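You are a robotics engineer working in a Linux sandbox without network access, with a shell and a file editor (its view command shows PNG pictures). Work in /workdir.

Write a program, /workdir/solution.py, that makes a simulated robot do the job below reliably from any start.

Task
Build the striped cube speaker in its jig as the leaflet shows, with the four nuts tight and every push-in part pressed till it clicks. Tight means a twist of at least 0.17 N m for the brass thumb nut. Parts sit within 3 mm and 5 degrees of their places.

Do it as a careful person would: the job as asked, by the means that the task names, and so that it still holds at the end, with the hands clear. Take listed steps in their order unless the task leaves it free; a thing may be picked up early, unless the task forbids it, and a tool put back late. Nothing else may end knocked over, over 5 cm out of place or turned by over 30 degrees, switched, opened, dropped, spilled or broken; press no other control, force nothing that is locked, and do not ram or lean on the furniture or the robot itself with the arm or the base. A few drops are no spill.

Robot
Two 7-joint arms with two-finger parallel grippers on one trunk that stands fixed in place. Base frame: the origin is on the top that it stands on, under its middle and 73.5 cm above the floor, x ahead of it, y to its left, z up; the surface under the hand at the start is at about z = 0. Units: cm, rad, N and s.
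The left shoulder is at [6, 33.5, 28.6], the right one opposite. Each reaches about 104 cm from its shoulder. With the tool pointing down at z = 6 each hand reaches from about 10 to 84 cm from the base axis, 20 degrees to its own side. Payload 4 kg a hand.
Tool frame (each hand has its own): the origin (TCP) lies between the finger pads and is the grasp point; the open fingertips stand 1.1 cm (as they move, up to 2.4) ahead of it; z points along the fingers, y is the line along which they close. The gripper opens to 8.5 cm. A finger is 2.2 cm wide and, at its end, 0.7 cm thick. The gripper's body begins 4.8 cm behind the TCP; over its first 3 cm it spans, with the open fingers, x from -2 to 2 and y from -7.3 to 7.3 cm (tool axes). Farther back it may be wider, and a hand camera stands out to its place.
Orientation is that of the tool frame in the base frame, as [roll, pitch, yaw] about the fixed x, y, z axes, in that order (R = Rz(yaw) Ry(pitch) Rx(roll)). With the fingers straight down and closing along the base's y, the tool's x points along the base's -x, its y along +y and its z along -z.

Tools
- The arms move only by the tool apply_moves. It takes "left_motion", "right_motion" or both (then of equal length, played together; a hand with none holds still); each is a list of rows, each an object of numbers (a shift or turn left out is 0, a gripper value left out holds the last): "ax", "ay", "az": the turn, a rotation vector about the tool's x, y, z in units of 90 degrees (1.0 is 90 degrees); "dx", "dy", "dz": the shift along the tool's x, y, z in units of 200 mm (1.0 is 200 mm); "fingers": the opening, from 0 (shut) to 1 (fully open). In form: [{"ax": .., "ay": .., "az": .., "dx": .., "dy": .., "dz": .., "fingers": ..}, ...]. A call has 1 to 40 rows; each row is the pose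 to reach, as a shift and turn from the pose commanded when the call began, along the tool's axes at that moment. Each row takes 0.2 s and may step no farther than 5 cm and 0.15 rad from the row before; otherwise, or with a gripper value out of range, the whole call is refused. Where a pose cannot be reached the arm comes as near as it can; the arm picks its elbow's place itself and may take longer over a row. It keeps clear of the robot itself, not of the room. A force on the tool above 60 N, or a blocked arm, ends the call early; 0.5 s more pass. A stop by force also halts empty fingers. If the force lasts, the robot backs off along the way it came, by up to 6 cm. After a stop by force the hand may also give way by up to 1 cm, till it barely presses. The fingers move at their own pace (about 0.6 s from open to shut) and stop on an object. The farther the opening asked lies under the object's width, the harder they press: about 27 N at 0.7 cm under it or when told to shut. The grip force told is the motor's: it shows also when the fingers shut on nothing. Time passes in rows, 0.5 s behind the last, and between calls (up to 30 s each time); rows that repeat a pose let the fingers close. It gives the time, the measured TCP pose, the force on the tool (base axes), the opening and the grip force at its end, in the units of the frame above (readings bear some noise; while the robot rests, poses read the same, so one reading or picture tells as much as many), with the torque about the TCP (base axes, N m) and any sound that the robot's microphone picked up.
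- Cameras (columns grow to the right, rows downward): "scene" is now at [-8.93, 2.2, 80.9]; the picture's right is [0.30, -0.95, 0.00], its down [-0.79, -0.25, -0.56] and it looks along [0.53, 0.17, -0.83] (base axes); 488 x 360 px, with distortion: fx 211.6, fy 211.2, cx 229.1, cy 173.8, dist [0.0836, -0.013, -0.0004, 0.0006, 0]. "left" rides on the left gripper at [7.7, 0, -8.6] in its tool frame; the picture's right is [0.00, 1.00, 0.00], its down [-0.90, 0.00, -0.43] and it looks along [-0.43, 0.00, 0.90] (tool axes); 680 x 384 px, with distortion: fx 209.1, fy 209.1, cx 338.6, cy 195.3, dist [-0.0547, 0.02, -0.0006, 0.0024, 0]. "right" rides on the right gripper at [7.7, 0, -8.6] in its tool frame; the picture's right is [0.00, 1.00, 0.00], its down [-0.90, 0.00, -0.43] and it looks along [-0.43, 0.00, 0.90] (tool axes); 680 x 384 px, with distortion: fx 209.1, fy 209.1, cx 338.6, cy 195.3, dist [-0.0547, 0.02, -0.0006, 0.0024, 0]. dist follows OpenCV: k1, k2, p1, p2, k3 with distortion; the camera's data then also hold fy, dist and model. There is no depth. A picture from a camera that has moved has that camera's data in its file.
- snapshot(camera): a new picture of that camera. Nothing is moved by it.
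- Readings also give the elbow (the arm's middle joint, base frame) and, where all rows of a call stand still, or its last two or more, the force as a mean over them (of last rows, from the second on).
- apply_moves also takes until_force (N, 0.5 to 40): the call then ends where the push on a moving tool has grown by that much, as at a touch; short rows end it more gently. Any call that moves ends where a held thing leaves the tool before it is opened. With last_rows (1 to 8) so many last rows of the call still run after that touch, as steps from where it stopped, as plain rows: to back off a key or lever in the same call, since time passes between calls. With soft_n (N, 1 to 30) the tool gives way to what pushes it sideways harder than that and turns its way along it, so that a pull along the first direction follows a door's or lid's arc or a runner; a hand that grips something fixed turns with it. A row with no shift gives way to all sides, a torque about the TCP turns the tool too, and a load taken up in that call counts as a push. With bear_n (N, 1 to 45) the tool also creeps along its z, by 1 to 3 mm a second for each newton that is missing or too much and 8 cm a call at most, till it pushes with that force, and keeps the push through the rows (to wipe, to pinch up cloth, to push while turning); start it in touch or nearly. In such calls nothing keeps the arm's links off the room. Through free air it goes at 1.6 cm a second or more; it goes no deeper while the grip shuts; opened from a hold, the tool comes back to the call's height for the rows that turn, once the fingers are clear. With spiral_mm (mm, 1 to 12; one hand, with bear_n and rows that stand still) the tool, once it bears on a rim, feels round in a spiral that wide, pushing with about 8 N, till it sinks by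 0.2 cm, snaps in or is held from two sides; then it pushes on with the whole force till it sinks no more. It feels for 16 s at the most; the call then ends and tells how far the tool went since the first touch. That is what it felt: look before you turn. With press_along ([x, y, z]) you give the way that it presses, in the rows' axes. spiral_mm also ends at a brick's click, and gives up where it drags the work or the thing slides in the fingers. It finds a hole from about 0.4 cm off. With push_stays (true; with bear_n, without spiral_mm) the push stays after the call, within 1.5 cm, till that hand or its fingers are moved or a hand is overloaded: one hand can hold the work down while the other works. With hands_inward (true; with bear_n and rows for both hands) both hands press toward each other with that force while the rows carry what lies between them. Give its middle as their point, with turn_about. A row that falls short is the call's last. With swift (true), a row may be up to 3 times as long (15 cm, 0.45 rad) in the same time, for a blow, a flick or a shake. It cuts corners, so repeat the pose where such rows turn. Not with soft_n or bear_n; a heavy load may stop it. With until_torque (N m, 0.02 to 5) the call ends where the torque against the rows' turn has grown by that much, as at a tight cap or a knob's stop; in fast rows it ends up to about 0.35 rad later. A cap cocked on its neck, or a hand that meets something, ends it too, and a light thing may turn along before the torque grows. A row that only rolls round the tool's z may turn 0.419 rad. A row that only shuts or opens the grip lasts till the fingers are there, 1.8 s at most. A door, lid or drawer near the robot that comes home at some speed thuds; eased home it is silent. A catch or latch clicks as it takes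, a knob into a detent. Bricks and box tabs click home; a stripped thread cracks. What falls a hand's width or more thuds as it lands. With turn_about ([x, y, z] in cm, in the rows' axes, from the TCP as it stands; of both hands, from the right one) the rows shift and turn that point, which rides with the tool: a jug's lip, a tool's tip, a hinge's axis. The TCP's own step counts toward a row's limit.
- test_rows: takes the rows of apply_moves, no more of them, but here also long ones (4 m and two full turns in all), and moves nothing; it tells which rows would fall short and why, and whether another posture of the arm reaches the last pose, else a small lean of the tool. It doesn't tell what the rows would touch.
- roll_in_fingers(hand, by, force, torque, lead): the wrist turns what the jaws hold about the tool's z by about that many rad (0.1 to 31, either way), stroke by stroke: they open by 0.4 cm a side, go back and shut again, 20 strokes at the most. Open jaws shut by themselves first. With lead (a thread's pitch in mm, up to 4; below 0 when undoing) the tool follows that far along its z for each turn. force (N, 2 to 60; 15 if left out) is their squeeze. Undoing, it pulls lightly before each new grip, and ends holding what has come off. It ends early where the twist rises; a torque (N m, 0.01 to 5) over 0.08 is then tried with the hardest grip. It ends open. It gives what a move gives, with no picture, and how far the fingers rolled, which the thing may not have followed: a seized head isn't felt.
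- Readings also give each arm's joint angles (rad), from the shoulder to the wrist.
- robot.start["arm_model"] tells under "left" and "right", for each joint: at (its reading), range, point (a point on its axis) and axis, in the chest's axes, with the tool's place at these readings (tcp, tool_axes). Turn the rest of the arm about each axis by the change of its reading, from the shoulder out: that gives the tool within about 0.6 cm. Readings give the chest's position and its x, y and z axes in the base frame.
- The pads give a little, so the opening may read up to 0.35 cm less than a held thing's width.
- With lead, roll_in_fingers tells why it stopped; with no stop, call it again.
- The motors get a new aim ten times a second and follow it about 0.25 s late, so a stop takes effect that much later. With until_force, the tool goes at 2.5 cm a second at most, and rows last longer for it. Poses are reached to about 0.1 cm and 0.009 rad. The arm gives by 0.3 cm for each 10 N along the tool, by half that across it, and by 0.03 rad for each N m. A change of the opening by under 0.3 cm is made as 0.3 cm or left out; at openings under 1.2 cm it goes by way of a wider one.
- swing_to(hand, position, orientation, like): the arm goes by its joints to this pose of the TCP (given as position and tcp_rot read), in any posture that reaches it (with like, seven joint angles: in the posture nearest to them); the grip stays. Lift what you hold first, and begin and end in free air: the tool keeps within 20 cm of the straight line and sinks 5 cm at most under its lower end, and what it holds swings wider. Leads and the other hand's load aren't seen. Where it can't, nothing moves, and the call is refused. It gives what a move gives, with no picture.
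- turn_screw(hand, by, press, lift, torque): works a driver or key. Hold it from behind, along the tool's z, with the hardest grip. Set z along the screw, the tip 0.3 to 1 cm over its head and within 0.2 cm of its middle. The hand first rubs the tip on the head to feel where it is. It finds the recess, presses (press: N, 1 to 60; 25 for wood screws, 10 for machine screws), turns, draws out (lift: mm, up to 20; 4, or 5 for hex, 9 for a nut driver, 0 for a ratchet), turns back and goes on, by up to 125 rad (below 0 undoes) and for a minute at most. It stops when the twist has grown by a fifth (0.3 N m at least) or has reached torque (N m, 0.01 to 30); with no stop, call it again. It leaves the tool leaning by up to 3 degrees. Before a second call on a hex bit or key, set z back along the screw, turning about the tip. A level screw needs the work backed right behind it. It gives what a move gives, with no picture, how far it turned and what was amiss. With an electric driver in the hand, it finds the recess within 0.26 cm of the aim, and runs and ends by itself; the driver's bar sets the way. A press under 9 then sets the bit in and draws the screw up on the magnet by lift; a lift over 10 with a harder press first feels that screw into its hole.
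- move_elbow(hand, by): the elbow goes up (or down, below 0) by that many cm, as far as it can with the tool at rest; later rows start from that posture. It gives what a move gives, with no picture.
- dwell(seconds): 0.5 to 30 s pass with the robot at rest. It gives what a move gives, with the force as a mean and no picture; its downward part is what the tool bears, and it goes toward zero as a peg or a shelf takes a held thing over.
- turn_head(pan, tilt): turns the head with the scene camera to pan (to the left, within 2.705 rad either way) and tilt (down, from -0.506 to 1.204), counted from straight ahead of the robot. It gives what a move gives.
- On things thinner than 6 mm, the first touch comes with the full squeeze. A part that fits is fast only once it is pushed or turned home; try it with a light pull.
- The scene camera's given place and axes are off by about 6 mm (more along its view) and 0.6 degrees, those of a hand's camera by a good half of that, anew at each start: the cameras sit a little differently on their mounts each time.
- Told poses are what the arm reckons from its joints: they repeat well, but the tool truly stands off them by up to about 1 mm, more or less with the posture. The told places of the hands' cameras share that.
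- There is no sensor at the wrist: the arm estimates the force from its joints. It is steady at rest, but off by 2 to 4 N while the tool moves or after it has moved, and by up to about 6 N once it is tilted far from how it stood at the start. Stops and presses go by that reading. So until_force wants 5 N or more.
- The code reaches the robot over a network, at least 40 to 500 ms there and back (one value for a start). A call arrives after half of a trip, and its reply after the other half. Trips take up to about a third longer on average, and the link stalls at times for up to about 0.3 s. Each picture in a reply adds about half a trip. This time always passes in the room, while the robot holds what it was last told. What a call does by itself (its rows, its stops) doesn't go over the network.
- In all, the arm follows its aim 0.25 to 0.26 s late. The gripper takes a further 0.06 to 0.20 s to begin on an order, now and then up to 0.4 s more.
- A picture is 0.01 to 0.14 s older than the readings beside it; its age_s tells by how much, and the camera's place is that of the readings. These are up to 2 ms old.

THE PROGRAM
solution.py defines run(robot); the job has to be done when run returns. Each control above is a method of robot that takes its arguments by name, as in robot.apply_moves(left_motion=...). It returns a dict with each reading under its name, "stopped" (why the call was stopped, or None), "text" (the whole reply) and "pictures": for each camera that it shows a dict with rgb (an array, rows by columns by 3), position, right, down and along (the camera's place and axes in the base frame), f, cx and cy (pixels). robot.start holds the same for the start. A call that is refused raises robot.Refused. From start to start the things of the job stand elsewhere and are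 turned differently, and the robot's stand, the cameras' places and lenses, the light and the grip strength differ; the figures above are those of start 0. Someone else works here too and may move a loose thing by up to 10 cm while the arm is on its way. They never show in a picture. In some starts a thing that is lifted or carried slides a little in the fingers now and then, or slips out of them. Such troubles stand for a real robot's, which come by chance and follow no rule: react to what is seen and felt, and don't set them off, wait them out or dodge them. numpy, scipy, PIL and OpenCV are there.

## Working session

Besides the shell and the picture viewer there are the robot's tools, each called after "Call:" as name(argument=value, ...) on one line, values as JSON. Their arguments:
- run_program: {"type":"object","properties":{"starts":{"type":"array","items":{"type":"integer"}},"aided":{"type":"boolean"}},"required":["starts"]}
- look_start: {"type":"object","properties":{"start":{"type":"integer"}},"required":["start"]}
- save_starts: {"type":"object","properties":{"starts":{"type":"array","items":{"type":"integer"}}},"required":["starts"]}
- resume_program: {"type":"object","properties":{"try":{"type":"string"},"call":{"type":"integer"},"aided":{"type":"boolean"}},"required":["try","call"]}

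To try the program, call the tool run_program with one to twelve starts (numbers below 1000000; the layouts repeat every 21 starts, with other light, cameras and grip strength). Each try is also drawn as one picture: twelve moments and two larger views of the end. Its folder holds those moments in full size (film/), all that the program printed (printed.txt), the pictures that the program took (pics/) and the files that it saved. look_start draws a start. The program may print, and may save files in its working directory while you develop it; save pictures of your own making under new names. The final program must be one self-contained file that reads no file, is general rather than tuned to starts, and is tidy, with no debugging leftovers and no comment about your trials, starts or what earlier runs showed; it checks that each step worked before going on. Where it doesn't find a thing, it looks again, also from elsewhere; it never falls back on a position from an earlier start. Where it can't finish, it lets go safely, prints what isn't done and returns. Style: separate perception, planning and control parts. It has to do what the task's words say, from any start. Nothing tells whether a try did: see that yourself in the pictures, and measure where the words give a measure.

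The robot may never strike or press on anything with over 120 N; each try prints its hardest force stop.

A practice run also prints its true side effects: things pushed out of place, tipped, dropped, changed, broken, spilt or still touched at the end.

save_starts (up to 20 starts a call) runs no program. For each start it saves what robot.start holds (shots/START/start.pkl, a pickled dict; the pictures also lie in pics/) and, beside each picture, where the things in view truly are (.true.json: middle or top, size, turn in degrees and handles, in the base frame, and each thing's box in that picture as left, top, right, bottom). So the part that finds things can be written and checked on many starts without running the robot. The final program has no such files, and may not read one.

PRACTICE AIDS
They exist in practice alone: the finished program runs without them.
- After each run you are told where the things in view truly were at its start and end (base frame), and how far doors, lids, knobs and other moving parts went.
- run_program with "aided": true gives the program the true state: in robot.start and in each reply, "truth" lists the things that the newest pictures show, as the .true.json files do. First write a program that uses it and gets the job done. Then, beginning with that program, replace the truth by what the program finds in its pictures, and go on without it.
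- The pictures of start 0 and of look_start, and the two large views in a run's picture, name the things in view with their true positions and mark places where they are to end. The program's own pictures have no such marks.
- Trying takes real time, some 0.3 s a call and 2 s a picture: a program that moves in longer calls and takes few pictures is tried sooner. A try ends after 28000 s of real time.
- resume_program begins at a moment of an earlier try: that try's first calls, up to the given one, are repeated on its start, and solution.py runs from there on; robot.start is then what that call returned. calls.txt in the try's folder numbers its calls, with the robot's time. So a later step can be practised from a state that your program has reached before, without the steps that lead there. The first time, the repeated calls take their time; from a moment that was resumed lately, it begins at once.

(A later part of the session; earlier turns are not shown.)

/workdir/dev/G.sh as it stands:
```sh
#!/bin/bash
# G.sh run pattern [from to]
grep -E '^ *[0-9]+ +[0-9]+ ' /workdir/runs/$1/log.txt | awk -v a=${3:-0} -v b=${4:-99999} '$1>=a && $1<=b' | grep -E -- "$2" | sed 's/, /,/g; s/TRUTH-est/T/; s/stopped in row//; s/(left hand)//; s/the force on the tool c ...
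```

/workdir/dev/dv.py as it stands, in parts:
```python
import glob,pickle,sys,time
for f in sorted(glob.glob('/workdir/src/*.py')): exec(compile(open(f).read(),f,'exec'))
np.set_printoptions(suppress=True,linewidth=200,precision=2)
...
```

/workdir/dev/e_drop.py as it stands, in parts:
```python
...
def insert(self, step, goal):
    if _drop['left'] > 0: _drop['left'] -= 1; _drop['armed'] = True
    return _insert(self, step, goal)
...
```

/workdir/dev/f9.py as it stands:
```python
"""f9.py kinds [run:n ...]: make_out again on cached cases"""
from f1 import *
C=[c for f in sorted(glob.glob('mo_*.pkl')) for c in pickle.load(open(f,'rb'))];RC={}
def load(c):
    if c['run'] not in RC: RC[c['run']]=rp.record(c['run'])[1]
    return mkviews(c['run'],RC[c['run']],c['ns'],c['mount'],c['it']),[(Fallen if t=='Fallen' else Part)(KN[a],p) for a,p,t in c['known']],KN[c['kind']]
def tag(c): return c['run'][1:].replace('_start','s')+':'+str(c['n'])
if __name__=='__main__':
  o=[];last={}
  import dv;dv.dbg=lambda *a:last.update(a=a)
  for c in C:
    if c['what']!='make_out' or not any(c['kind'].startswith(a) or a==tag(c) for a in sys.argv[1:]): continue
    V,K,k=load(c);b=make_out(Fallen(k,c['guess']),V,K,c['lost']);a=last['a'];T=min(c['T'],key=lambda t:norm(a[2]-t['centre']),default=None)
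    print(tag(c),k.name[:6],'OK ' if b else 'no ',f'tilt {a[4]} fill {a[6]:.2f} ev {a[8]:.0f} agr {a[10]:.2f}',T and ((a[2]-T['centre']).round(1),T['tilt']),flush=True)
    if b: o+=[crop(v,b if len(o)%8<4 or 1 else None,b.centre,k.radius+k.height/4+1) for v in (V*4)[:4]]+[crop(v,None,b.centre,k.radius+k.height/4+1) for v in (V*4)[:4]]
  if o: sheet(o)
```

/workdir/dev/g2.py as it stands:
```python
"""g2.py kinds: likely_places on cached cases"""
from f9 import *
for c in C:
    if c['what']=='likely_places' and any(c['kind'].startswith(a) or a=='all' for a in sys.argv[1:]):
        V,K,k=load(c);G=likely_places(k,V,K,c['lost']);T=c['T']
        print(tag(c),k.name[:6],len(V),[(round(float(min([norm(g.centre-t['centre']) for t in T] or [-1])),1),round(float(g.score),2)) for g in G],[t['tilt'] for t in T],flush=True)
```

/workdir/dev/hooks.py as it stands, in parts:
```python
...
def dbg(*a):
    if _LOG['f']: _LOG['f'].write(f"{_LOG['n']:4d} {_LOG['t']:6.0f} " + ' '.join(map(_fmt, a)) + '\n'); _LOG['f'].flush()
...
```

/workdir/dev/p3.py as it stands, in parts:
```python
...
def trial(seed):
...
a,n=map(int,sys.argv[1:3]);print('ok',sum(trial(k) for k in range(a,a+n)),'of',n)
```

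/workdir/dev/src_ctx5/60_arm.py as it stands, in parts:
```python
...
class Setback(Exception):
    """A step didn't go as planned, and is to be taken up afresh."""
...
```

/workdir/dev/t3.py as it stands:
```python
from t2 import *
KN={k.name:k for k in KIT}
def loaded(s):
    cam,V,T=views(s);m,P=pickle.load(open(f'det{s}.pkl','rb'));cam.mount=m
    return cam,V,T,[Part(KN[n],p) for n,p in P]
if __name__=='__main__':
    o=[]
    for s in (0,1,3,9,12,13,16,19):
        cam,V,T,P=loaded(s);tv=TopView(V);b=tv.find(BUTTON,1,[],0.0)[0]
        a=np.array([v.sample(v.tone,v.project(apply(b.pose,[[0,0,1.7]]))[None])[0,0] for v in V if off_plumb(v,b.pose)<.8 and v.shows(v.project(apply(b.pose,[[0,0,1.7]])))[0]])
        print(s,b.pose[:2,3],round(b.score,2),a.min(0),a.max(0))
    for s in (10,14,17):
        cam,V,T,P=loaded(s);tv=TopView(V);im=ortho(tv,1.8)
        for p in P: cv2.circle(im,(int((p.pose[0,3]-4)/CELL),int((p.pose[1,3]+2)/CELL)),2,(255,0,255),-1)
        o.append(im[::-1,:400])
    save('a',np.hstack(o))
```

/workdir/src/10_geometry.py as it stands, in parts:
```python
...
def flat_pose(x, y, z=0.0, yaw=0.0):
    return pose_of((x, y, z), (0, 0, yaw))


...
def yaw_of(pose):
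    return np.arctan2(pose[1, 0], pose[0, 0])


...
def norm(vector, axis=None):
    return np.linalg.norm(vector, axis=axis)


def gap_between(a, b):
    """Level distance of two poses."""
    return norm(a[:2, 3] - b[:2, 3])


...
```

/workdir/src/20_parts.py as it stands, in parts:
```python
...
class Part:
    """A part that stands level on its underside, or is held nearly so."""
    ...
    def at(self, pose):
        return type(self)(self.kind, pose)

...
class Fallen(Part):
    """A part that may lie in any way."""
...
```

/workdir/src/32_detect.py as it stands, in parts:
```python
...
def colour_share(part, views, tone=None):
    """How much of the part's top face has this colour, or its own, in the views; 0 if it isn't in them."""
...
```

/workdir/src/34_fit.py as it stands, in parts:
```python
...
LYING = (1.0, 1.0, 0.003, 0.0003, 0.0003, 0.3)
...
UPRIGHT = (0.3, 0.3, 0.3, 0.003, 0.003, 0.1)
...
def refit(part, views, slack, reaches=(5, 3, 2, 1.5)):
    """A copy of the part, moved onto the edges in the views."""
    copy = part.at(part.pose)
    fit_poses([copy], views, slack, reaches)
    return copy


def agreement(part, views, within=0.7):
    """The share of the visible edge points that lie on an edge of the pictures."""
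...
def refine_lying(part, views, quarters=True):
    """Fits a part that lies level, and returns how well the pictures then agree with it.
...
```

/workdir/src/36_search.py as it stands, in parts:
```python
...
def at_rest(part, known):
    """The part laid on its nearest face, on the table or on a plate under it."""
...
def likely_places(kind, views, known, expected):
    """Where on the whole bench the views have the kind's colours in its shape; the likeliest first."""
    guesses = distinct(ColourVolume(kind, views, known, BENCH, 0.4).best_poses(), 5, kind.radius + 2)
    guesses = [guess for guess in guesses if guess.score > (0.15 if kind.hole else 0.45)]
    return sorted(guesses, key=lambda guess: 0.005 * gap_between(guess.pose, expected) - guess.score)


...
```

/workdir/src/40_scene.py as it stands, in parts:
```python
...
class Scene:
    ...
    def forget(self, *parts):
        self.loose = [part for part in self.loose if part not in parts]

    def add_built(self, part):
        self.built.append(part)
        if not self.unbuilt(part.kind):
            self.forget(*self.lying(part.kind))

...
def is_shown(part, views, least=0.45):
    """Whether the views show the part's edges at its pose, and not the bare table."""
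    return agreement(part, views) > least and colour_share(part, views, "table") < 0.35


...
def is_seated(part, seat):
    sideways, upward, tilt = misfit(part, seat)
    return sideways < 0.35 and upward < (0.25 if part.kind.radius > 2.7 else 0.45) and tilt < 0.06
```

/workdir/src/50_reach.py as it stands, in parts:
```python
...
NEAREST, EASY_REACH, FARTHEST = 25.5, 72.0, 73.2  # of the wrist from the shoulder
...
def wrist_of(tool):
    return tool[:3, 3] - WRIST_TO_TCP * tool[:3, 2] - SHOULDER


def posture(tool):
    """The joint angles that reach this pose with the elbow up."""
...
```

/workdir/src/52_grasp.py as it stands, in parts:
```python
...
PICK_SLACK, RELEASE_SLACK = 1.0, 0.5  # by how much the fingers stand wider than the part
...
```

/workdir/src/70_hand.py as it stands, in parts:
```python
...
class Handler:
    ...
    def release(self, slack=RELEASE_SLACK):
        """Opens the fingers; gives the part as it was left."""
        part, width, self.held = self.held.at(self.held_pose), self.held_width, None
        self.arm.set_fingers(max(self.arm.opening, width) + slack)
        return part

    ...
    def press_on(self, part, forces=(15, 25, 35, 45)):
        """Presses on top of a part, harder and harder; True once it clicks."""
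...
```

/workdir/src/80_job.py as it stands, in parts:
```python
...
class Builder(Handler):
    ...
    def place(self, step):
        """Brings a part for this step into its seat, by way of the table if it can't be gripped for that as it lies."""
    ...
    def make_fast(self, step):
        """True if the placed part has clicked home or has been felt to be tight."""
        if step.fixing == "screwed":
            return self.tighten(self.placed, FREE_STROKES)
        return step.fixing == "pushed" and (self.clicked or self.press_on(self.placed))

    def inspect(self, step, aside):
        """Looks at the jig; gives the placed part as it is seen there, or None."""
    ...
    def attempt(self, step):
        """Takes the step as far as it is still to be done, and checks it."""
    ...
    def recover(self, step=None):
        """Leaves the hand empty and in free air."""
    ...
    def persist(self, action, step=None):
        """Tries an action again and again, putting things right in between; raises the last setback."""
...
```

```bash
cd /workdir; W=190 dev/G.sh 021_start5 'STEP|DROP|LANDED|made out|SETBACK|FAILED|staging|transfer|inspect|gone|press' 28 400; echo; W=190 dev/G.sh 021_start7 'STEP|DROP|LANDED|made out|SETBACK|FAILED|staging|transfer|inspect|gone|press' 244 520
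```

```text
 29 68 STEP 0 amplifier 1
 29 68 transfer amplifier [39.99,21.19] merit 0.873 drop 0.000 turn 0.001 at [0.0,0.0,3.48]
 42 98 DROP amplifier row 14 20 at [54.4,12.0,3.65] v [0.0,0.0,-6.24] jig [57.0,12.0,0.0] [([55.0,11.6,2.7],'tilt',1)]
 42 98 SETBACK amplifier it slipped out of the fingers
 49 111 LANDED amplifier [54.4,12.0,3.65] [([55.1,11.5,2.7],'tilt',0)]
 49 111 inspect amplifier [0.1,-0.06,-0.12] 0.000 agree 0.432 0.723 T [0.6,-0.44,0.72] yaw 152.0 tilt 0
 52 116 press 15 0.495 ['','']
 53 118 press 25 0.485 ['','','']
 54 120 press 35 0.475 ['','','','']
 55 122 press 45 0.465 ['','','','','']
 63 135 inspect amplifier [0.05,0.01,-0.06] 0.000 agree 0.409 0.569 T [0.73,-0.61,0.66] yaw 152.0 tilt 0
 67 144 inspect amplifier [0.09,0.07,0.07] 0.000 agree 0.511 0.537 T [0.65,-0.67,0.52] yaw 152.0 tilt 0
 67 144 SETBACK amplifier it didn't click
 73 156 inspect amplifier [0.04,-0.04,-0.18] 0.000 agree 0.466 0.629 T [0.68,-0.53,0.78] yaw 152.0 tilt 0
 76 161 press 15 0.485 ['','']
 77 163 press 25 0.475 ['','','']
 78 164 press 35 0.475 ['','','','']
 79 166 press 45 0.465 ['','','','','']
 87 180 inspect amplifier [0.14,-0.06,-0.24] 0.000 agree 0.511 0.589 T [0.79,-0.53,0.84] yaw 152.0 tilt 0
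 91 189 inspect amplifier [0.07,-0.03,0.13] 0.000 agree 0.534 0.512 T [0.86,-0.54,0.47] yaw 152.0 tilt 0
 91 189 SETBACK amplifier it didn't click
 97 201 inspect amplifier [0.1,0.04,-0.06] 0.000 agree 0.500 0.528 T [0.83,-0.61,0.66] yaw 152.0 tilt 0
 100 206 press 15 0.495 ['','']
 101 208 press 25 0.485 ['','','']
 102 210 press 35 0.475 ['','','','']
 103 211 press 45 0.465 ['','','','','']
 111 225 inspect amplifier [0.16,0.0,-0.02] 0.000 agree 0.534 0.469 T [0.88,-0.68,0.62] yaw 151.0 tilt 0
 115 235 inspect amplifier [0.08,-0.01,-0.0] 0.000 agree 0.489 0.405 T [0.96,-0.65,0.6] yaw 151.0 tilt 0
 115 235 SETBACK amplifier it didn't click
 115 235 FAILED amplifier it didn't click
 117 237 STEP 1 battery 1
 117 237 transfer battery [44.73,22.16] merit 0.928 drop 0.000 turn 0.000 at [0.0,0.0,3.49]
 129 251 DROP battery row 14 21 at [59.67,11.94,6.62] v [0.0,0.0,-14.88] jig [57.07,11.94,-0.0] [([59.5,19.2,2.1],'tilt',29)]
 129 251 SETBACK battery it slipped out of the fingers
 136 264 LANDED battery [59.67,11.94,6.62] [([59.5,19.2,2.1],'tilt',29)]
 136 264 inspect battery [-0.01,0.01,-0.24] 0.000 agree 0.710 0.000 T [-0.15,7.25,0.24] yaw -148.0 tilt 29
 150 292 made out battery [59.47,19.27,2.16] tilt 29 fill 0.897 ev 167.829 agree 0.776 T [0.03,-0.07,-0.06] yaw -148.0 tilt 29
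 150 292 staging battery [59.48,18.73,1.2] 29 -> [56.0,33.0,-0.03] 0 0.769
 154 306 gone [('battery',[59.5,18.7])] 0.232 0.178
 154 306 SETBACK battery it isn't where it was
 155 308 staging grille [55.79,22.95,-0.0] 0 -> [54.0,26.0,0.0] 0 1.381
 166 323 staging battery [60.71,19.98,0.0] 0 -> [58.0,33.0,-0.03] 0 0.716
 168 325 SETBACK battery something lies in the way of the fingers
 169 327 staging battery [61.01,19.98,0.0] 0 -> [58.0,33.0,-0.03] 0 0.705
 176 334 SETBACK battery the fingers didn't close on it
 176 334 FAILED battery the fingers didn't close on it
 176 334 STEP 2 felt damper 1
 176 334 transfer felt damper [31.93,23.3] merit 1.537 drop 0.000 turn -0.523 at [0.0,0.0,4.64]
 180 341 SETBACK felt damper the fingers met something on their way down
 195 369 made out felt damper [38.84,2.48,1.37] tilt 90 fill 0.231 ev -29.504 agree 0.368 T [-6.84,20.82,0.63] yaw 140.0 tilt 0
 206 396 made out felt damper [15.66,38.77,8.05] tilt 1 fill 0.357 ev -50.953 agree 0.262 T [16.34,-15.47,-6.05] yaw 140.0 tilt 0
 244 490 made out felt damper [18.36,4.09,17.68] tilt 90 fill 0.385 ev -13.418 agree 0.415 T [13.64,19.21,-15.68] yaw 140.0 tilt 0
 254 516 made out felt damper [54.33,12.01,2.87] tilt 39 fill 0.628 ev 29.370 agree 0.521 T [-22.33,11.29,-0.87] yaw 140.0 tilt 0
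 254 516 staging felt damper [53.89,10.84,1.31] 39 -> [58.0,34.0,0.0] 0 0.774
 257 525 gone [('button',[62.3,20.6])] 0.458 0.065
 262 530 SETBACK felt damper the fingers didn't close on it
 276 558 made out felt damper [53.89,11.38,3.43] tilt 12 fill 0.621 ev 29.593 agree 0.521 T [-21.89,11.92,-1.43] yaw 140.0 tilt 0
 276 558 staging felt damper [53.65,11.02,1.48] 12 -> [58.0,34.0,0.0] 0 0.754
 278 562 gone [('felt damper',[53.7,11.0])] 0.297 0.000
 278 562 SETBACK felt damper it isn't where it was
 279 563 transfer felt damper [48.32,11.21] merit 1.483 drop 0.000 turn 0.000 at [0.0,0.0,4.64]
 281 568 gone [('felt damper',[48.3,11.2])] 0.419 0.608
 281 568 SETBACK felt damper it isn't where it was
 281 568 FAILED felt damper it isn't where it was
 281 568 STEP 3 port tube 1
 281 568 transfer port tube [41.58,28.03] merit 1.537 drop 0.000 turn -0.523 at [0.0,0.0,5.48]
 293 582 DROP port tube row 15 23 at [57.06,9.36,10.18] v [0.0,0.0,-17.76] jig [57.06,11.96,-0.0] [([61.9,10.1,2.5],'tilt',90)]
 293 582 SETBACK port tube it slipped out of the fingers
 299 592 LANDED port tube [57.06,9.36,10.18] [([61.9,10.1,2.5],'tilt',90)]
 299 592 inspect port tube [-0.16,0.0,0.29] 0.001 agree 0.285 0.139 T [5.0,0.73,-1.19] yaw 106.0 tilt 90
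 312 619 made out port tube [61.96,10.16,2.59] tilt 90 fill 0.743 ev 144.951 agree 0.814 T [-0.06,-0.06,-0.09] yaw 106.0 tilt 90
 312 619 staging port tube [59.64,9.52,2.59] 90 -> [51.92,33.8,0.99] 90 0.768
 337 668 made out port tube [53.93,35.02,1.0] tilt 90 fill 0.935 ev 163.197 agree 0.761 T [-0.03,-0.02,-0.1] yaw 120.0 tilt 90
 337 668 staging port tube [56.0,36.23,1.0] 90 -> [54.0,37.4,1.1] 90 0.738
 361 713 made out port tube [53.78,35.03,1.0] tilt 90 fill 0.927 ev 171.026 agree 0.771 T [0.02,-0.03,-0.1] yaw 180.0 tilt 90
 361 713 staging port tube [53.75,32.63,1.0] 90 -> [61.0,35.0,0.0] 0 0.563
 391 776 made out port tube [61.06,34.85,2.4] tilt 180 fill 0.884 ev 172.306 agree 0.857 T [-0.06,-0.05,-0.0] yaw 67.0 tilt 178
 391 776 transfer port tube [61.06,34.85] merit 1.518 drop 0.000 turn 1.573 at [0.0,0.0,5.48]

 256 676 DROP battery row 7 21 at [49.33,17.75,14.4] v [18.24,-9.73,0.0] jig [57.02,11.98,0.0] [([48.3,13.5,0.9],'tilt',90)]
 256 676 SETBACK battery it slipped out of the fingers
 263 693 LANDED battery [49.33,17.75,14.4] [([48.3,13.5,0.9],'tilt',90)]
 272 715 made out battery [48.33,13.5,0.87] tilt 90 fill 0.909 ev 194.265 agree 0.763 T [-0.03,-0.0,0.03] yaw -159.0 tilt 90
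 272 715 staging battery [49.35,13.91,0.87] 90 -> [59.0,34.1,0.87] 90 0.649
 302 782 made out battery [59.29,33.01,3.1] tilt 91 fill 0.848 ev 145.407 agree 0.710 T [0.01,-0.01,0.0] yaw -133.0 tilt 90
 302 782 staging battery [59.32,34.11,3.12] 91 -> [55.19,33.11,0.14] 11 0.686
 317 818 SETBACK battery a move ended 11.0 cm short; out of reach
 321 824 SETBACK battery a move ended 8.6 cm short; out of reach
 325 828 SETBACK battery a move ended 7.7 cm short; out of reach
 325 828 FAILED battery a move ended 7.7 cm short; out of reach
 325 828 STEP 2 felt damper 1
 325 828 transfer felt damper [29.9,26.9] merit 1.512 drop 0.000 turn -0.524 at [0.0,0.0,4.64]
 336 845 DROP felt damper row 7 24 at [46.26,19.99,6.97] v [4.71,-2.3,0.0] jig [57.02,11.98,0.0] [([44.5,19.1,2.1],'tilt',65)]
 336 845 SETBACK felt damper it slipped out of the fingers
 344 860 LANDED felt damper [46.26,19.99,6.97] [([44.5,19.1,2.1],'tilt',65)]
 352 880 made out felt damper [44.53,19.11,2.17] tilt 65 fill 0.814 ev 122.847 agree 0.874 T [-0.03,-0.01,-0.07] yaw -174.0 tilt 65
 352 880 staging felt damper [43.74,20.75,1.34] 65 -> [50.39,31.0,0.27] 11 0.699
 365 916 SETBACK felt damper it slipped out of the fingers
 368 920 SETBACK felt damper a move ended 8.2 cm short; out of reach
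 372 925 SETBACK felt damper a move ended 7.9 cm short; out of reach
 372 925 FAILED felt damper a move ended 7.9 cm short; out of reach
 372 925 STEP 3 port tube 1
 372 925 transfer port tube [34.12,28.12] merit 1.537 drop 0.000 turn -0.524 at [0.0,0.0,5.48]
 384 943 DROP port tube row 15 25 at [57.02,9.38,14.4] v [0.0,0.0,-6.24] jig [57.02,11.98,0.0] [([48.7,7.1,1.7],'tilt',110)]
 384 943 SETBACK port tube it slipped out of the fingers
 390 954 LANDED port tube [57.02,9.38,14.4] [([48.7,7.1,1.7],'tilt',110)]
 390 954 inspect port tube [-0.06,-0.02,0.24] 0.001 agree 0.341 0.099 T [-8.25,-2.26,-1.94] yaw -57.0 tilt 110
 403 987 made out port tube [48.77,7.05,1.73] tilt 69 fill 0.823 ev 111.470 agree 0.754 T [-0.07,0.05,-0.03] yaw -57.0 tilt 110
 403 987 staging port tube [46.58,7.55,0.87] 69 -> [54.8,32.92,1.0] 90 0.732
 414 1011 SETBACK port tube a move ended 0.6 cm short; out of reach
 435 1058 made out port tube [48.84,7.13,1.78] tilt 70 fill 0.826 ev 148.027 agree 0.778 T [-0.04,0.07,-0.08] yaw -58.0 tilt 110
 435 1058 staging port tube [46.69,7.8,0.95] 70 -> [54.8,32.92,1.0] 90 0.732
 446 1083 SETBACK port tube a move ended 0.5 cm short; out of reach
 467 1130 made out port tube [48.86,7.01,1.8] tilt 70 fill 0.831 ev 152.332 agree 0.778 T [-0.06,-0.01,-0.1] yaw -59.0 tilt 110
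 467 1130 staging port tube [46.75,7.82,0.98] 70 -> [54.8,32.92,0.99] 90 0.732
 495 1193 made out port tube [56.53,34.38,1.0] tilt 90 fill 0.927 ev 177.201 agree 0.798 T [-0.53,0.52,0.8] yaw -77.0 tilt 68
 495 1193 staging port tube [57.47,36.59,1.0] 90 -> [56.0,37.4,1.0] 90 0.760
 500 1206 SETBACK port tube the fingers met something on their way down
 500 1206 FAILED port tube the fingers met something on their way down
 500 1206 STEP 4 birch ring 1
 500 1206 transfer birch ring [73.77,10.8] merit 1.328 drop 0.800 turn -0.001 at [0.0,5.34,3.1]
 511 1221 DROP birch ring row 4 16 at [71.36,10.76,13.49] v [0.0,0.0,8.67] jig [57.08,11.96,0.0] [([73.8,10.8,1.0],'tilt',0),([91.9,27.7,1.0],'tilt',0)]
 511 1221 SETBACK birch ring it slipped out of the fingers
 518 1234 LANDED birch ring [71.36,10.76,13.49] [([73.8,10.8,1.0],'tilt',0),([91.9,27.7,1.0],'tilt',0)]
```

```bash
cd /workdir; Q=1 W=230 dev/G.sh 021_start5 '.' 176 186; cd dev; python g2.py felt; cd ..; Q=1 W=230 dev/G.sh 021_start7 '.' 311 322;  Q=1 W=230 dev/G.sh 021_start7 '.' 356 366; Q=1 W=230 dev/G.sh 021_start7 '.' 407 416
```

```text
 176 334 # apply 1 [61.56,21.44,2.83] w 6.600 F [-1.5,-1.1,-0.4] T 0.220 q [0.1,0.93,0.02,1.35,-0.27,0.91,-1.21] 
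 176 334 SETBACK battery the fingers didn't close on it
 176 334 FAILED battery the fingers didn't close on it
 176 334 STEP 2 felt damper 1
 176 334 transfer felt damper [31.93,23.3] merit 1.537 drop 0.000 turn -0.523 at [0.0,0.0,4.64]
 177 338 MOVED battery pack [31.2,22.9,9.6] [-13.6,0.7,7.0] tilt 64
 177 338 # apply 19 [31.87,23.26,11.07] w 5.510 F [-2.7,-2.1,-1.1] T -0.040 q [0.3,0.28,-0.08,2.33,0.05,0.53,-0.94] 
 179 340 MOVED battery pack [31.1,22.9,7.6] [-0.1,0.0,-2.0] tilt 64
 179 340 # apply 2 [31.87,23.24,9.1] w 5.510 F [-1.5,-1.0,-0.8] T 0.030 q [0.3,0.34,-0.07,2.35,0.05,0.46,-0.93] 
 180 341 MOVED battery pack [31.2,22.8,5.3] [0.1,-0.1,-2.3] tilt 65
 180 341 # apply 10 until_f=6.0 [31.97,23.22,6.81] w 5.510 F [-1.8,-1.5,-0.5] T -0.040 q [0.31,0.41,-0.06,2.37,0.06,0.36,-0.94] 7 : FORCE
 180 341 SETBACK felt damper the fingers met something on their way down
 181 342 MOVED battery pack [31.4,23.0,4.9] [0.2,0.2,-0.4] tilt 90
 181 342 # apply 1 [31.97,23.22,6.93] w 6.560 F [-0.4,-1.5,-1.5] T -0.080 q [0.31,0.41,-0.06,2.37,0.06,0.37,-0.94] 
 182 344 # apply 4 [31.95,23.24,9.37] w 6.560 F [-2.5,-2.6,-1.1] T -0.160 q [0.3,0.33,-0.07,2.34,0.05,0.47,-0.93] 
 183 346 # apply 11 [28.88,23.31,18.46] w 6.560 F [-0.9,-1.7,-0.6] T -0.050 q [0.26,0.04,-0.14,2.27,0.0,0.82,-0.4] 
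 184 348 # apply 1 [28.88,23.32,18.46] w 8.530 F [-0.8,-1.5,-0.5] T -0.060 q [0.26,0.04,-0.14,2.27,0.0,0.82,-0.4] 
 186 352 # apply 20 [31.98,24.31,18.5] w 8.530 F [-2.4,-1.0,-0.5] T -0.020 q [0.31,0.1,-0.01,2.2,0.0,0.84,-1.89] 
21s5:187 felt d 2 [(21.8, 0.59), (19.7, 0.58), (22.1, 0.59), (20.8, 0.57), (29.7, 0.61)] [0]
21s5:233 felt d 13 [(26.7, 0.66), (25.0, 0.66), (26.2, 0.64), (59.3, 0.61), (83.3, 0.58)] [0]
21s5:268 felt d 2 [(25.0, 0.82)] [0]
21s7:344 felt d 2 [(0.6, 0.82), (2.9, 0.71)] [65]
 311 804 MOVED battery pack [59.3,33.2,4.6] [0.0,0.0,1.5] tilt 90
 311 804 # apply 3 [59.22,32.02,6.65] w 5.040 F [-3.8,-2.2,-0.8] T -0.330 q [0.74,1.03,0.76,1.44,-0.05,0.96,-1.75] 
 312 807 # move_ by=30 [59.3,31.98,6.64] w 5.040 F [-2.0,-2.0,-1.8] T -0.020 q [0.35,0.92,0.03,1.42,0.63,1.09,-2.26] 
 313 812 MOVED battery pack [55.0,32.9,2.3] [-4.2,-0.2,-0.8] tilt 10
 313 812 # apply 21 [56.6,33.83,3.74] w 5.040 F [-1.7,-1.0,-0.7] T -0.090 q [-0.3,1.42,-0.56,0.56,0.19,1.92,-0.55] 
 314 814 MOVED battery pack [55.1,32.9,1.3] [0.1,0.0,-1.0] tilt 10
 314 814 # apply 3 until_f=6.0 [56.67,33.82,2.73] w 5.040 F [-1.5,-1.3,1.6] T -0.050 q [-0.29,1.44,-0.56,0.55,0.19,1.92,-0.54] 
 315 815 MOVED battery pack [55.2,33.0,1.1] [0.1,0.1,-0.2] tilt 0
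 315 815 # apply 1 [56.56,33.82,2.49] w 6.080 F [-0.1,-1.4,0.6] T -0.330 q [-0.29,1.44,-0.56,0.56,0.19,1.91,-0.54] 
 316 817 # apply 5 [58.28,34.85,4.52] w 6.080 F [-1.1,-0.5,1.2] T -0.280 q [-0.24,1.46,-0.39,0.36,0.06,2.05,-0.47] 
 317 818 # apply 16 [58.4,34.85,9.64] w 6.080 F [-2.0,-1.9,0.1] T -0.290 q [-0.26,1.36,-0.45,0.44,0.09,2.05,-0.52] 
 317 818 SETBACK battery a move ended 11.0 cm short; out of reach
 318 820 # apply 4 [58.55,35.12,10.1] w 6.080 F [-1.0,0.3,-1.0] T -0.280 q [-0.25,1.34,-0.38,0.44,0.03,2.05,-0.49] 
 319 821 # apply 4 [58.75,35.27,10.44] w 6.080 F [-0.4,-2.8,-1.0] T -0.570 q [-0.26,1.34,-0.38,0.44,0.02,2.05,-0.5] 
 320 822 # apply 3 [58.93,35.31,10.61] w 6.080 F [-0.8,-3.0,0.1] T -0.450 q [-0.25,1.34,-0.34,0.42,-0.0,2.06,-0.49] 
 321 824 # apply 14 [58.94,35.39,13.71] w 6.080 F [0.8,-1.8,-0.2] T -0.500 q [-0.25,1.26,-0.26,0.48,-0.08,2.05,-0.47] 
 321 824 SETBACK battery a move ended 8.6 cm short; out of reach
 322 825 # apply 4 [59.18,35.71,14.2] w 6.080 F [-0.1,-1.7,1.0] T -0.380 q [-0.27,1.25,-0.35,0.47,-0.01,2.05,-0.5] 
 356 897 # apply 2 [45.97,18.89,10.27] w 3.760 F [-1.0,-1.4,0.2] T -0.160 q [0.81,0.76,0.75,1.67,-0.48,1.14,-1.83] 
 358 899 # apply 2 [45.49,19.14,8.27] w 3.760 F [-0.6,-1.4,0.2] T -0.180 q [0.8,0.78,0.73,1.71,-0.5,1.09,-1.81] 
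 359 902 # apply 11 until_f=6.0 [44.64,19.58,3.8] w 3.760 F [-2.6,-1.2,0.4] T -0.020 q [0.78,0.84,0.69,1.77,-0.56,0.97,-1.77] 
 360 904 # apply 1 [44.66,19.5,3.83] w 2.480 F [-2.5,-2.2,0.6] T -0.050 q [0.78,0.84,0.69,1.77,-0.56,0.98,-1.78] 1 : the held thing left the tool
 362 906 MOVED felt damper [44.3,19.1,2.1] [-0.2,0.0,0.0] tilt 63
 362 906 # apply 3 [44.63,19.5,5.33] w 2.330 F [-1.3,-1.3,-1.6] T -0.270 q [0.78,0.82,0.7,1.76,-0.54,1.0,-1.79] 
 363 909 MOVED felt damper [44.4,19.0,2.1] [-0.1,-0.1,0.0] tilt 66
 363 909 # move_ by=30 [44.71,19.48,5.39] w 2.230 F [-0.5,-0.7,1.5] T -0.120 q [0.56,0.74,0.32,1.75,-0.23,0.92,-2.07] 
 364 914 # apply 21 [51.23,30.18,6.85] w 2.210 F [-1.1,-0.7,-1.3] T -0.190 q [-0.02,1.19,-0.18,0.89,0.1,1.82,-0.21] 
 365 916 # apply 5 [51.6,31.02,4.2] w 2.210 F [-2.2,-1.9,0.5] T -0.340 q [-0.04,1.27,-0.19,0.81,0.12,1.85,-0.11] 
 365 916 SETBACK felt damper it slipped out of the fingers
 366 917 # apply 1 [51.61,31.02,4.2] w 3.720 F [-2.1,-1.9,0.5] T -0.340 q [-0.04,1.27,-0.19,0.81,0.12,1.85,-0.11] 
 407 998 # apply 11 until_f=6.0 [48.47,7.38,3.83] w 3.040 F [-1.7,-0.3,0.2] T -0.020 q [0.38,0.71,-0.16,1.88,0.09,0.36,-0.32] 
 408 1000 # apply 1 [48.46,7.39,3.87] w 1.920 F [-1.8,-0.6,0.9] T -0.040 q [0.38,0.71,-0.16,1.88,0.09,0.36,-0.32] 
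 410 1002 MOVED port tube [48.8,7.1,3.2] [0.1,0.0,1.5] tilt 110
 410 1002 # apply 3 [48.49,7.36,5.39] w 1.920 F [-0.9,-1.3,-1.6] T -0.130 q [0.38,0.68,-0.17,1.87,0.09,0.4,-0.32] 
 411 1007 MOVED port tube [56.0,35.1,15.2] [8.4,15.9,10.3] tilt 89
 411 1007 # apply 21 [56.21,35.46,17.32] w 1.920 F [-1.9,-0.9,-0.9] T -0.030 q [-0.07,0.66,0.13,1.39,-0.24,1.24,-0.78] 
 412 1009 MOVED battery pack [55.4,33.0,1.1] [0.2,0.0,0.0] tilt 5
 412 1009 MOVED port tube [56.2,35.2,3.0] [0.2,0.1,-12.2] tilt 85
 412 1009 # apply 5 [56.4,35.6,5.12] w 1.880 F [-3.2,0.2,15.1] T -0.090 q [-0.1,0.83,0.08,1.5,-0.26,0.96,-0.71] 
 413 1010 MOVED battery pack [55.5,32.9,1.2] [0.1,-0.1,0.1] tilt 7
 413 1010 MOVED port tube [56.3,35.3,2.9] [0.1,0.1,-0.1] tilt 83
 413 1010 # apply 2 [56.5,35.62,5.0] w 1.880 F [-0.2,3.2,25.7] T -0.210 q [-0.1,0.83,0.08,1.5,-0.26,0.95,-0.72] 
 414 1011 MOVED port tube [56.4,35.3,2.8] [0.1,0.0,-0.1] tilt 79
 414 1011 # apply 2 [56.6,35.59,4.78] w 1.880 F [2.4,6.0,31.5] T -0.140 q [-0.1,0.83,0.08,1.5,-0.26,0.94,-0.72] 
 414 1011 SETBACK port tube a move ended 0.6 cm short; out of reach
 415 1013 MOVED battery pack [55.1,32.5,1.1] [0.0,-0.4,-0.2] tilt 0
 415 1013 MOVED port tube [55.8,34.8,2.9] [-0.4,-0.4,-0.1] tilt 77
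 415 1013 # apply 3 [56.07,35.13,4.87] w 1.880 F [0.5,0.5,8.3] T -0.020 q [-0.09,0.83,0.08,1.51,-0.26,0.95,-0.73] 
 416 1014 MOVED port tube [56.0,35.1,3.8] [-0.2,-0.1,0.8] tilt 77
 416 1014 # apply 3 [56.23,35.41,5.75] w 1.880 F [-2.4,-1.0,-1.9] T -0.310 q [-0.09,0.82,0.09,1.5,-0.26,0.97,-0.72] 
```

```bash
cd /workdir; for r in 017_start23 017_start25 017_start28; do W=110 dev/G.sh $r 'lowered|started|spiral|bear |press |inspect (thumb|knob|butt|twee|gril|cone)' | cut -d' ' -f4- | awk '{printf "%s | ", $0} END {print ""}' | sed 's/T \[[^|]*//g; s/agree //g' | cut -c1-2300; done
```

```text
lowered amplifier 0.096 [''] | bear -0.014 ['snap'] | lowered battery 0.114 [''] | bear 0.014 ['snap'] | lowered felt damper -0.025 [''] | lowered port tube 0.448 [''] | bear -0.062 ['snap'] | lowered birch ring 0.037 [''] | lowered walnut ring 0.090 [''] | lowered birch ring 0.048 [''] | 
lowered amplifier 0.150 [''] | bear 0.019 ['snap'] | lowered battery 0.150 [''] | bear 0.010 ['snap'] | lowered felt damper -0.029 [''] | lowered port tube 0.145 [''] | bear -0.015 ['snap'] | lowered birch ring -0.038 [''] | lowered walnut ring 0.014 [''] | lowered birch ring 0.081 [''] | lowered walnut ring 0.020 [''] | lowered driver board 0.029 [''] | lowered cone driver -0.023 [''] | inspect cone driver [0.05,0.07,0.01] 0.007 0.973 0.990 | lowered front plate 1.065 [''] | lowered thumb nut 0.564 [''] | started 0.534 None | inspect thumb nut [0.06,0.03,-0.03] 0.000 0.863 1.000 | lowered thumb nut 0.535 [''] | started 0.515 None | inspect thumb nut [0.12,-0.12,-0.02] 0.000 0.927 0.869 | lowered thumb nut 0.845 [''] | # apply 6 bear_n=8 spiral_=2.5 [52.39,7.58,15.33] w 2.310 F [-3.6,-8.7,8.8] T 0.140  | spiral 0.517 None | started 0.524 None | inspect thumb nut [0.11,-0.03,0.1] 0.000 0.900 1.000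 | lowered thumb nut 0.580 [''] | started 0.490 None | inspect thumb nut [0.05,-0.03,0.07] 0.000 0.963 0.999 | lowered button 0.087 [''] | bear -0.043 ['snap'] | inspect button [-0.05,0.02,0.04] 0.000 0.844 1.000  | lowered knob 0.123 [''] | bear -0.007 ['snap'] | inspect knob [-0.03,-0.02,-0.06] 0.000 1.000 1.000  | lowered knob 0.133 [''] | bear -0.017 ['snap'] | inspect knob [0.01,-0.01,-0.01] 0.000 0.887 1.000  | lowered tweeter 0.094 [''] | bear -0.006 ['snap'] | inspect tweeter [0.06,-0.06,-0.07] 0.000 0.704 0.935 | lowered grille -0.034 [''] | bear -0.174 ['snap'] | inspect grille [0.11,-0.04,-0.07] 0.069 0.818 0.922  | 
lowered amplifier 0.137 [''] | bear -0.013 ['snap'] | lowered battery 0.433 [''] | bear 0.393 [''] | press 15 -0.020 ['',''] | press 25 -0.090 ['','','snap'] | lowered felt damper -0.025 [''] | lowered port tube 0.511 [''] | # apply 6 bear_n=20 spiral_=3 [56.98,9.39,6.42] w 1.920 F [-0.3,0.7,-0.3] T 0.000 snap 6 : it sank an | spiral -0.059 6 : it sank and bears again,or is held from two sides | lowered birch ring 0.033 [''] | lowered walnut ring 0.025 [''] | lowered birch ring 0.741 [''] | lowered walnut ring 0.032 [''] | lowered driver board 0.028 [''] | lowered cone driver -0.036 [''] | inspect cone driver [0.04,0.02,0.0] 0.013 0.956 0.998 | lowered front plate 0.039 [''] | lowered thumb nut 0.519 [''] | started 0.478 None | inspect thumb nut [0.05,-0.0,-0.08] 0.000 0.788 1.000 | lowered thumb nut 0.512 [''] | started 0.451 None | inspect thumb nut [0.05,0.04,-0.08] 0.000 0.727 0.931 | lowered thumb nut 0.555 [''] | started 0.485 None | inspect thumb nut [0.07,0.0,0.03] 0.000 0.792 1.000 | lowered thumb nut 0.537 [''] | started 0.487 None | inspect thumb nut [0.07,0.05,0.21] 0.000 0.907 0.999 | lowered button 0.054 [''] | bear -0.075 ['snap'] |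 inspect button [0.05,0.02,0.15] 0.000 0.734 0.992  | lowered knob 0.521 [''] | bear -0.418 ['snap'] | inspect knob [0.02,0.01,-0.0] 0.000 0.907 1.000  | lowered knob 0.059 [''] | bear -0.301 [''] | press 15 -0.126 ['','snap'] | inspect knob [0.03,-0.02,0.01] 0.000 0.815 1.000  | lowered tweeter 0.123 [''] | bear -0.027 ['snap'] | inspect tweeter [0.05,-0.05,-0.04] 0.000 0.676 0.929 | lowered grille 0.151 [''] | bear 0.021 ['snap'] | inspect grille [0.06,-0.09,0.01] 0.073 0.761 0.694  | 
```

```bash
cd /workdir && cat > dev/ed.py <<'E'
def sub(f,a,b):
    f='/workdir/src/'+f+'.py';s=open(f).read();assert s.count(a)==1,(f,a[:60],s.count(a));open(f,'w').write(s.replace(a,b))
E
cd dev && python - <<'E'
from ed import sub
sub('50_reach','''    return (joints[0] < 1.2 and joints[3] < 2.4 and joints[5] > 0.25 and abs(joints[6]) < 2.4
''','''    return (joints[0] < 1.2 and joints[3] < 2.4 and 0.25 < joints[5] < 1.7 and abs(joints[6]) < 2.4
''')
sub('50_reach','''        if NEAREST <= norm(wrist_of(leaned)) <= EASY_REACH and wrist_of(leaned)[:2] @ outward > 12:
''','''        wrist = wrist_of(leaned)
        if NEAREST <= norm(wrist) <= EASY_REACH and wrist[:2] @ outward > 12 and posture(leaned)[5] < 1.9:
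''')
sub('40_scene','''        trial = part.at(part.pose)
        if not isinstance(part, Fallen):
            refine_lying(trial, views, quarters=False)
''','''        trial, level = part.at(part.pose), not isinstance(part, Fallen)
        if level:
            refine_lying(trial, views, quarters=False)
''')
sub('40_scene','''        if is_shown(trial, views):
            part.pose = trial.pose
        else:
            gone.append(part)
''','''        if is_shown(trial, views, 0.45 * level):
            part.pose = trial.pose
        elif level:
            gone.append(part)
        else:
            self.forget(part)
''')
sub('40_scene','upward < entry + 0.1 and','upward < entry - 0.1 and')
sub('36_search','''    resting = [refit(at_rest(option, known), views, LYING) for option in options + leaning]
''','''    resting = [refit(at_rest(option, known), views, LYING) for option in options + leaning]
    resting.append(refit(Fallen(kind, expected), views, UPRIGHT))
''')
sub('36_search','''    if poses[0].score < (0.12 if kind.hole else 0.3) or best.score < 15 or agreement(best, views) < 0.45:
''','''    coloured = poses[0].score > (0.12 if kind.hole else 0.3) or colour_share(best, views) > 0.4
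    if not coloured or best.score < 35 or agreement(best, views) < 0.54:
''')
sub('70_hand','''            for guess in likely_places(kind, views, scene.known, expected)[:4 if whole_bench else 2]:
''','''            guesses = likely_places(kind, views, scene.known, expected)
            for guess in guesses[:4] if whole_bench else guesses[:2] + [Fallen(kind, expected)]:
''')
sub('80_job','''        if self.placed and not self.inspect(step, 0):
            self.placed, self.lost_at = None, self.scene.seat(step)
        if not self.placed:
            self.place(step)
        fast = self.make_fast(step)
        for aside in (0, 3):
            seen = self.inspect(step, aside)
            seated = seen is not None and is_seated(seen, self.scene.seat(step))
            if fast or seated and step.fixing == "laid":
                return self.scene.add_built(self.placed)
            if seen and not aside and step.fixing == "laid":
                self.press_on(seen, [10])
        if not seen:
            raise Setback("it isn't seen in its place")
        if not seated and step.fixing != "screwed":
            self.placed = None
            self.scene.loose.insert(0, seen)
            raise Setback("it doesn't sit right")
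        raise Setback("it didn't click" if step.fixing == "pushed" else "it didn't get tight")
''','''        if not self.placed:
            self.place(step)
        seat, fast = self.scene.seat(step), self.make_fast(step)
        for aside in (0, 3) if step.fixing == "laid" else (0,):
            seen = self.inspect(step, aside)
            if fast or step.fixing == "laid" and seen and is_seated(seen, seat):
                return self.scene.add_built(self.placed)
            if step.fixing == "laid" and seen and not aside:
                self.press_on(seen, [10])
        self.placed, self.lost_at = None, seat
        raise Setback(FAULTS[step.fixing])
''')
sub('80_job','''FREE_STROKES = 13  # a started nut runs about this far before it bears on the plate
''','''FREE_STROKES = 13  # a started nut runs about this far before it bears on the plate
FAULTS = {"laid": "it doesn't sit right", "pushed": "it didn't click", "screwed": "it didn't get tight"}
''')
sub('80_job','''    def recover(self, step=None):''','''    def recover(self):''')
sub('80_job','''            kind, self.lost_at = self.held.kind, self.release(PICK_SLACK).pose
            if step and kind is step.kind and gap_between(self.lost_at, self.scene.seat(step)) < 0.5:
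                self.placed = Part(kind, flat_pose(*self.lost_at[:2, 3], self.scene.seat(step)[2, 3], yaw_of(self.lost_at)))
''','''            self.lost_at = self.release(PICK_SLACK).pose
''')
sub('80_job','def persist(self, action, step=None):','def persist(self, action):')
sub('80_job','self.recover(step)','self.recover()')
sub('80_job',"dbg('SETBACK', step and step.kind.name, setback)","dbg('SETBACK', setback)")
sub('80_job','self.persist(lambda: self.attempt(step), step)','self.persist(lambda: self.attempt(step))')
E
cat p3.py
```

```text
"""righting planner on random toppled poses: p3.py seed n"""
from t3 import *
def gap(a,b):
    t=a.top;u=b.top;return norm(t[::2,None,:2]-u[None,::2,:2],-1).min() if gap_between(a.pose,b.pose)<14 else 9
def trial(seed):
    rng=np.random.default_rng(seed);s=seed%20
    m,P=pickle.load(open(f'det{s}.pkl','rb'));P=[Part(KN[n],p) for n,p in P];S=Scene();S.built=P[:1];S.loose=P[1:]
    i=rng.choice([0,1,2,3,9,11,12,15,16,18,19])
    for st in LEAFLET[:i]:
        p=S.lying(st.kind)[0];S.forget(p);p.pose=S.seat(st);S.add_built(p)
    st=LEAFLET[i];p=S.lying(st.kind)[0];S.forget(p);k=p.kind
    up=rng.choice([PI/2,PI/2,PI]) if k is not GRILLE else PI
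    for _ in range(300):
        a=rng.uniform();xy=a*p.pose[:2,3]+(1-a)*S.host.pose[:2,3]+rng.normal(0,3,2)
        q=Fallen(k,on_table(k,flat_pose(*xy,0,rng.uniform(-PI,PI))@pose_of(turn=(0,up,0))))
        if q.top[:,1].min()>2 and q.top[:,1].max()<38.5 and all(gap(q,x)>.35 for x in S.built+S.loose) and gap_between(q.pose,S.host.pose)>8: break
    o=[];ok=False;g0=min(gap(q,x) for x in S.built+S.loose);xy=q.pose[:2,3].round(0)
    for n in range(4):
        t0=time.time();t=plan_righting(q,S.obstacles());dt=time.time()-t0
        if not t: o.append(f'NONE {dt:.0f}s');break
        turns,tilt=way_of_lying(k,t.goal[2,:3]);lean=lambda T:np.degrees(np.arccos(-T[2,2]))
        o.append(f'[{lean(q.pose@t.grasp):.0f}>{lean(t.goal@t.grasp):.0f} t{turns} r{tilt:.2f} d{apply(t.goal,np.vstack(k.solids))[:,2].min():.1f} w{grip_width(k,t.grasp):.1f} {dt:.0f}s]')
        q=Fallen(k,settled(k,t.goal))
        if not turns: ok=True;break
    print(seed,k.name[:8],f'{up:.1f}',xy,f'gap {g0:.1f}',*o,flush=True);return ok
a,n=map(int,sys.argv[1:3]);print('ok',sum(trial(k) for k in range(a,a+n)),'of',n)
```

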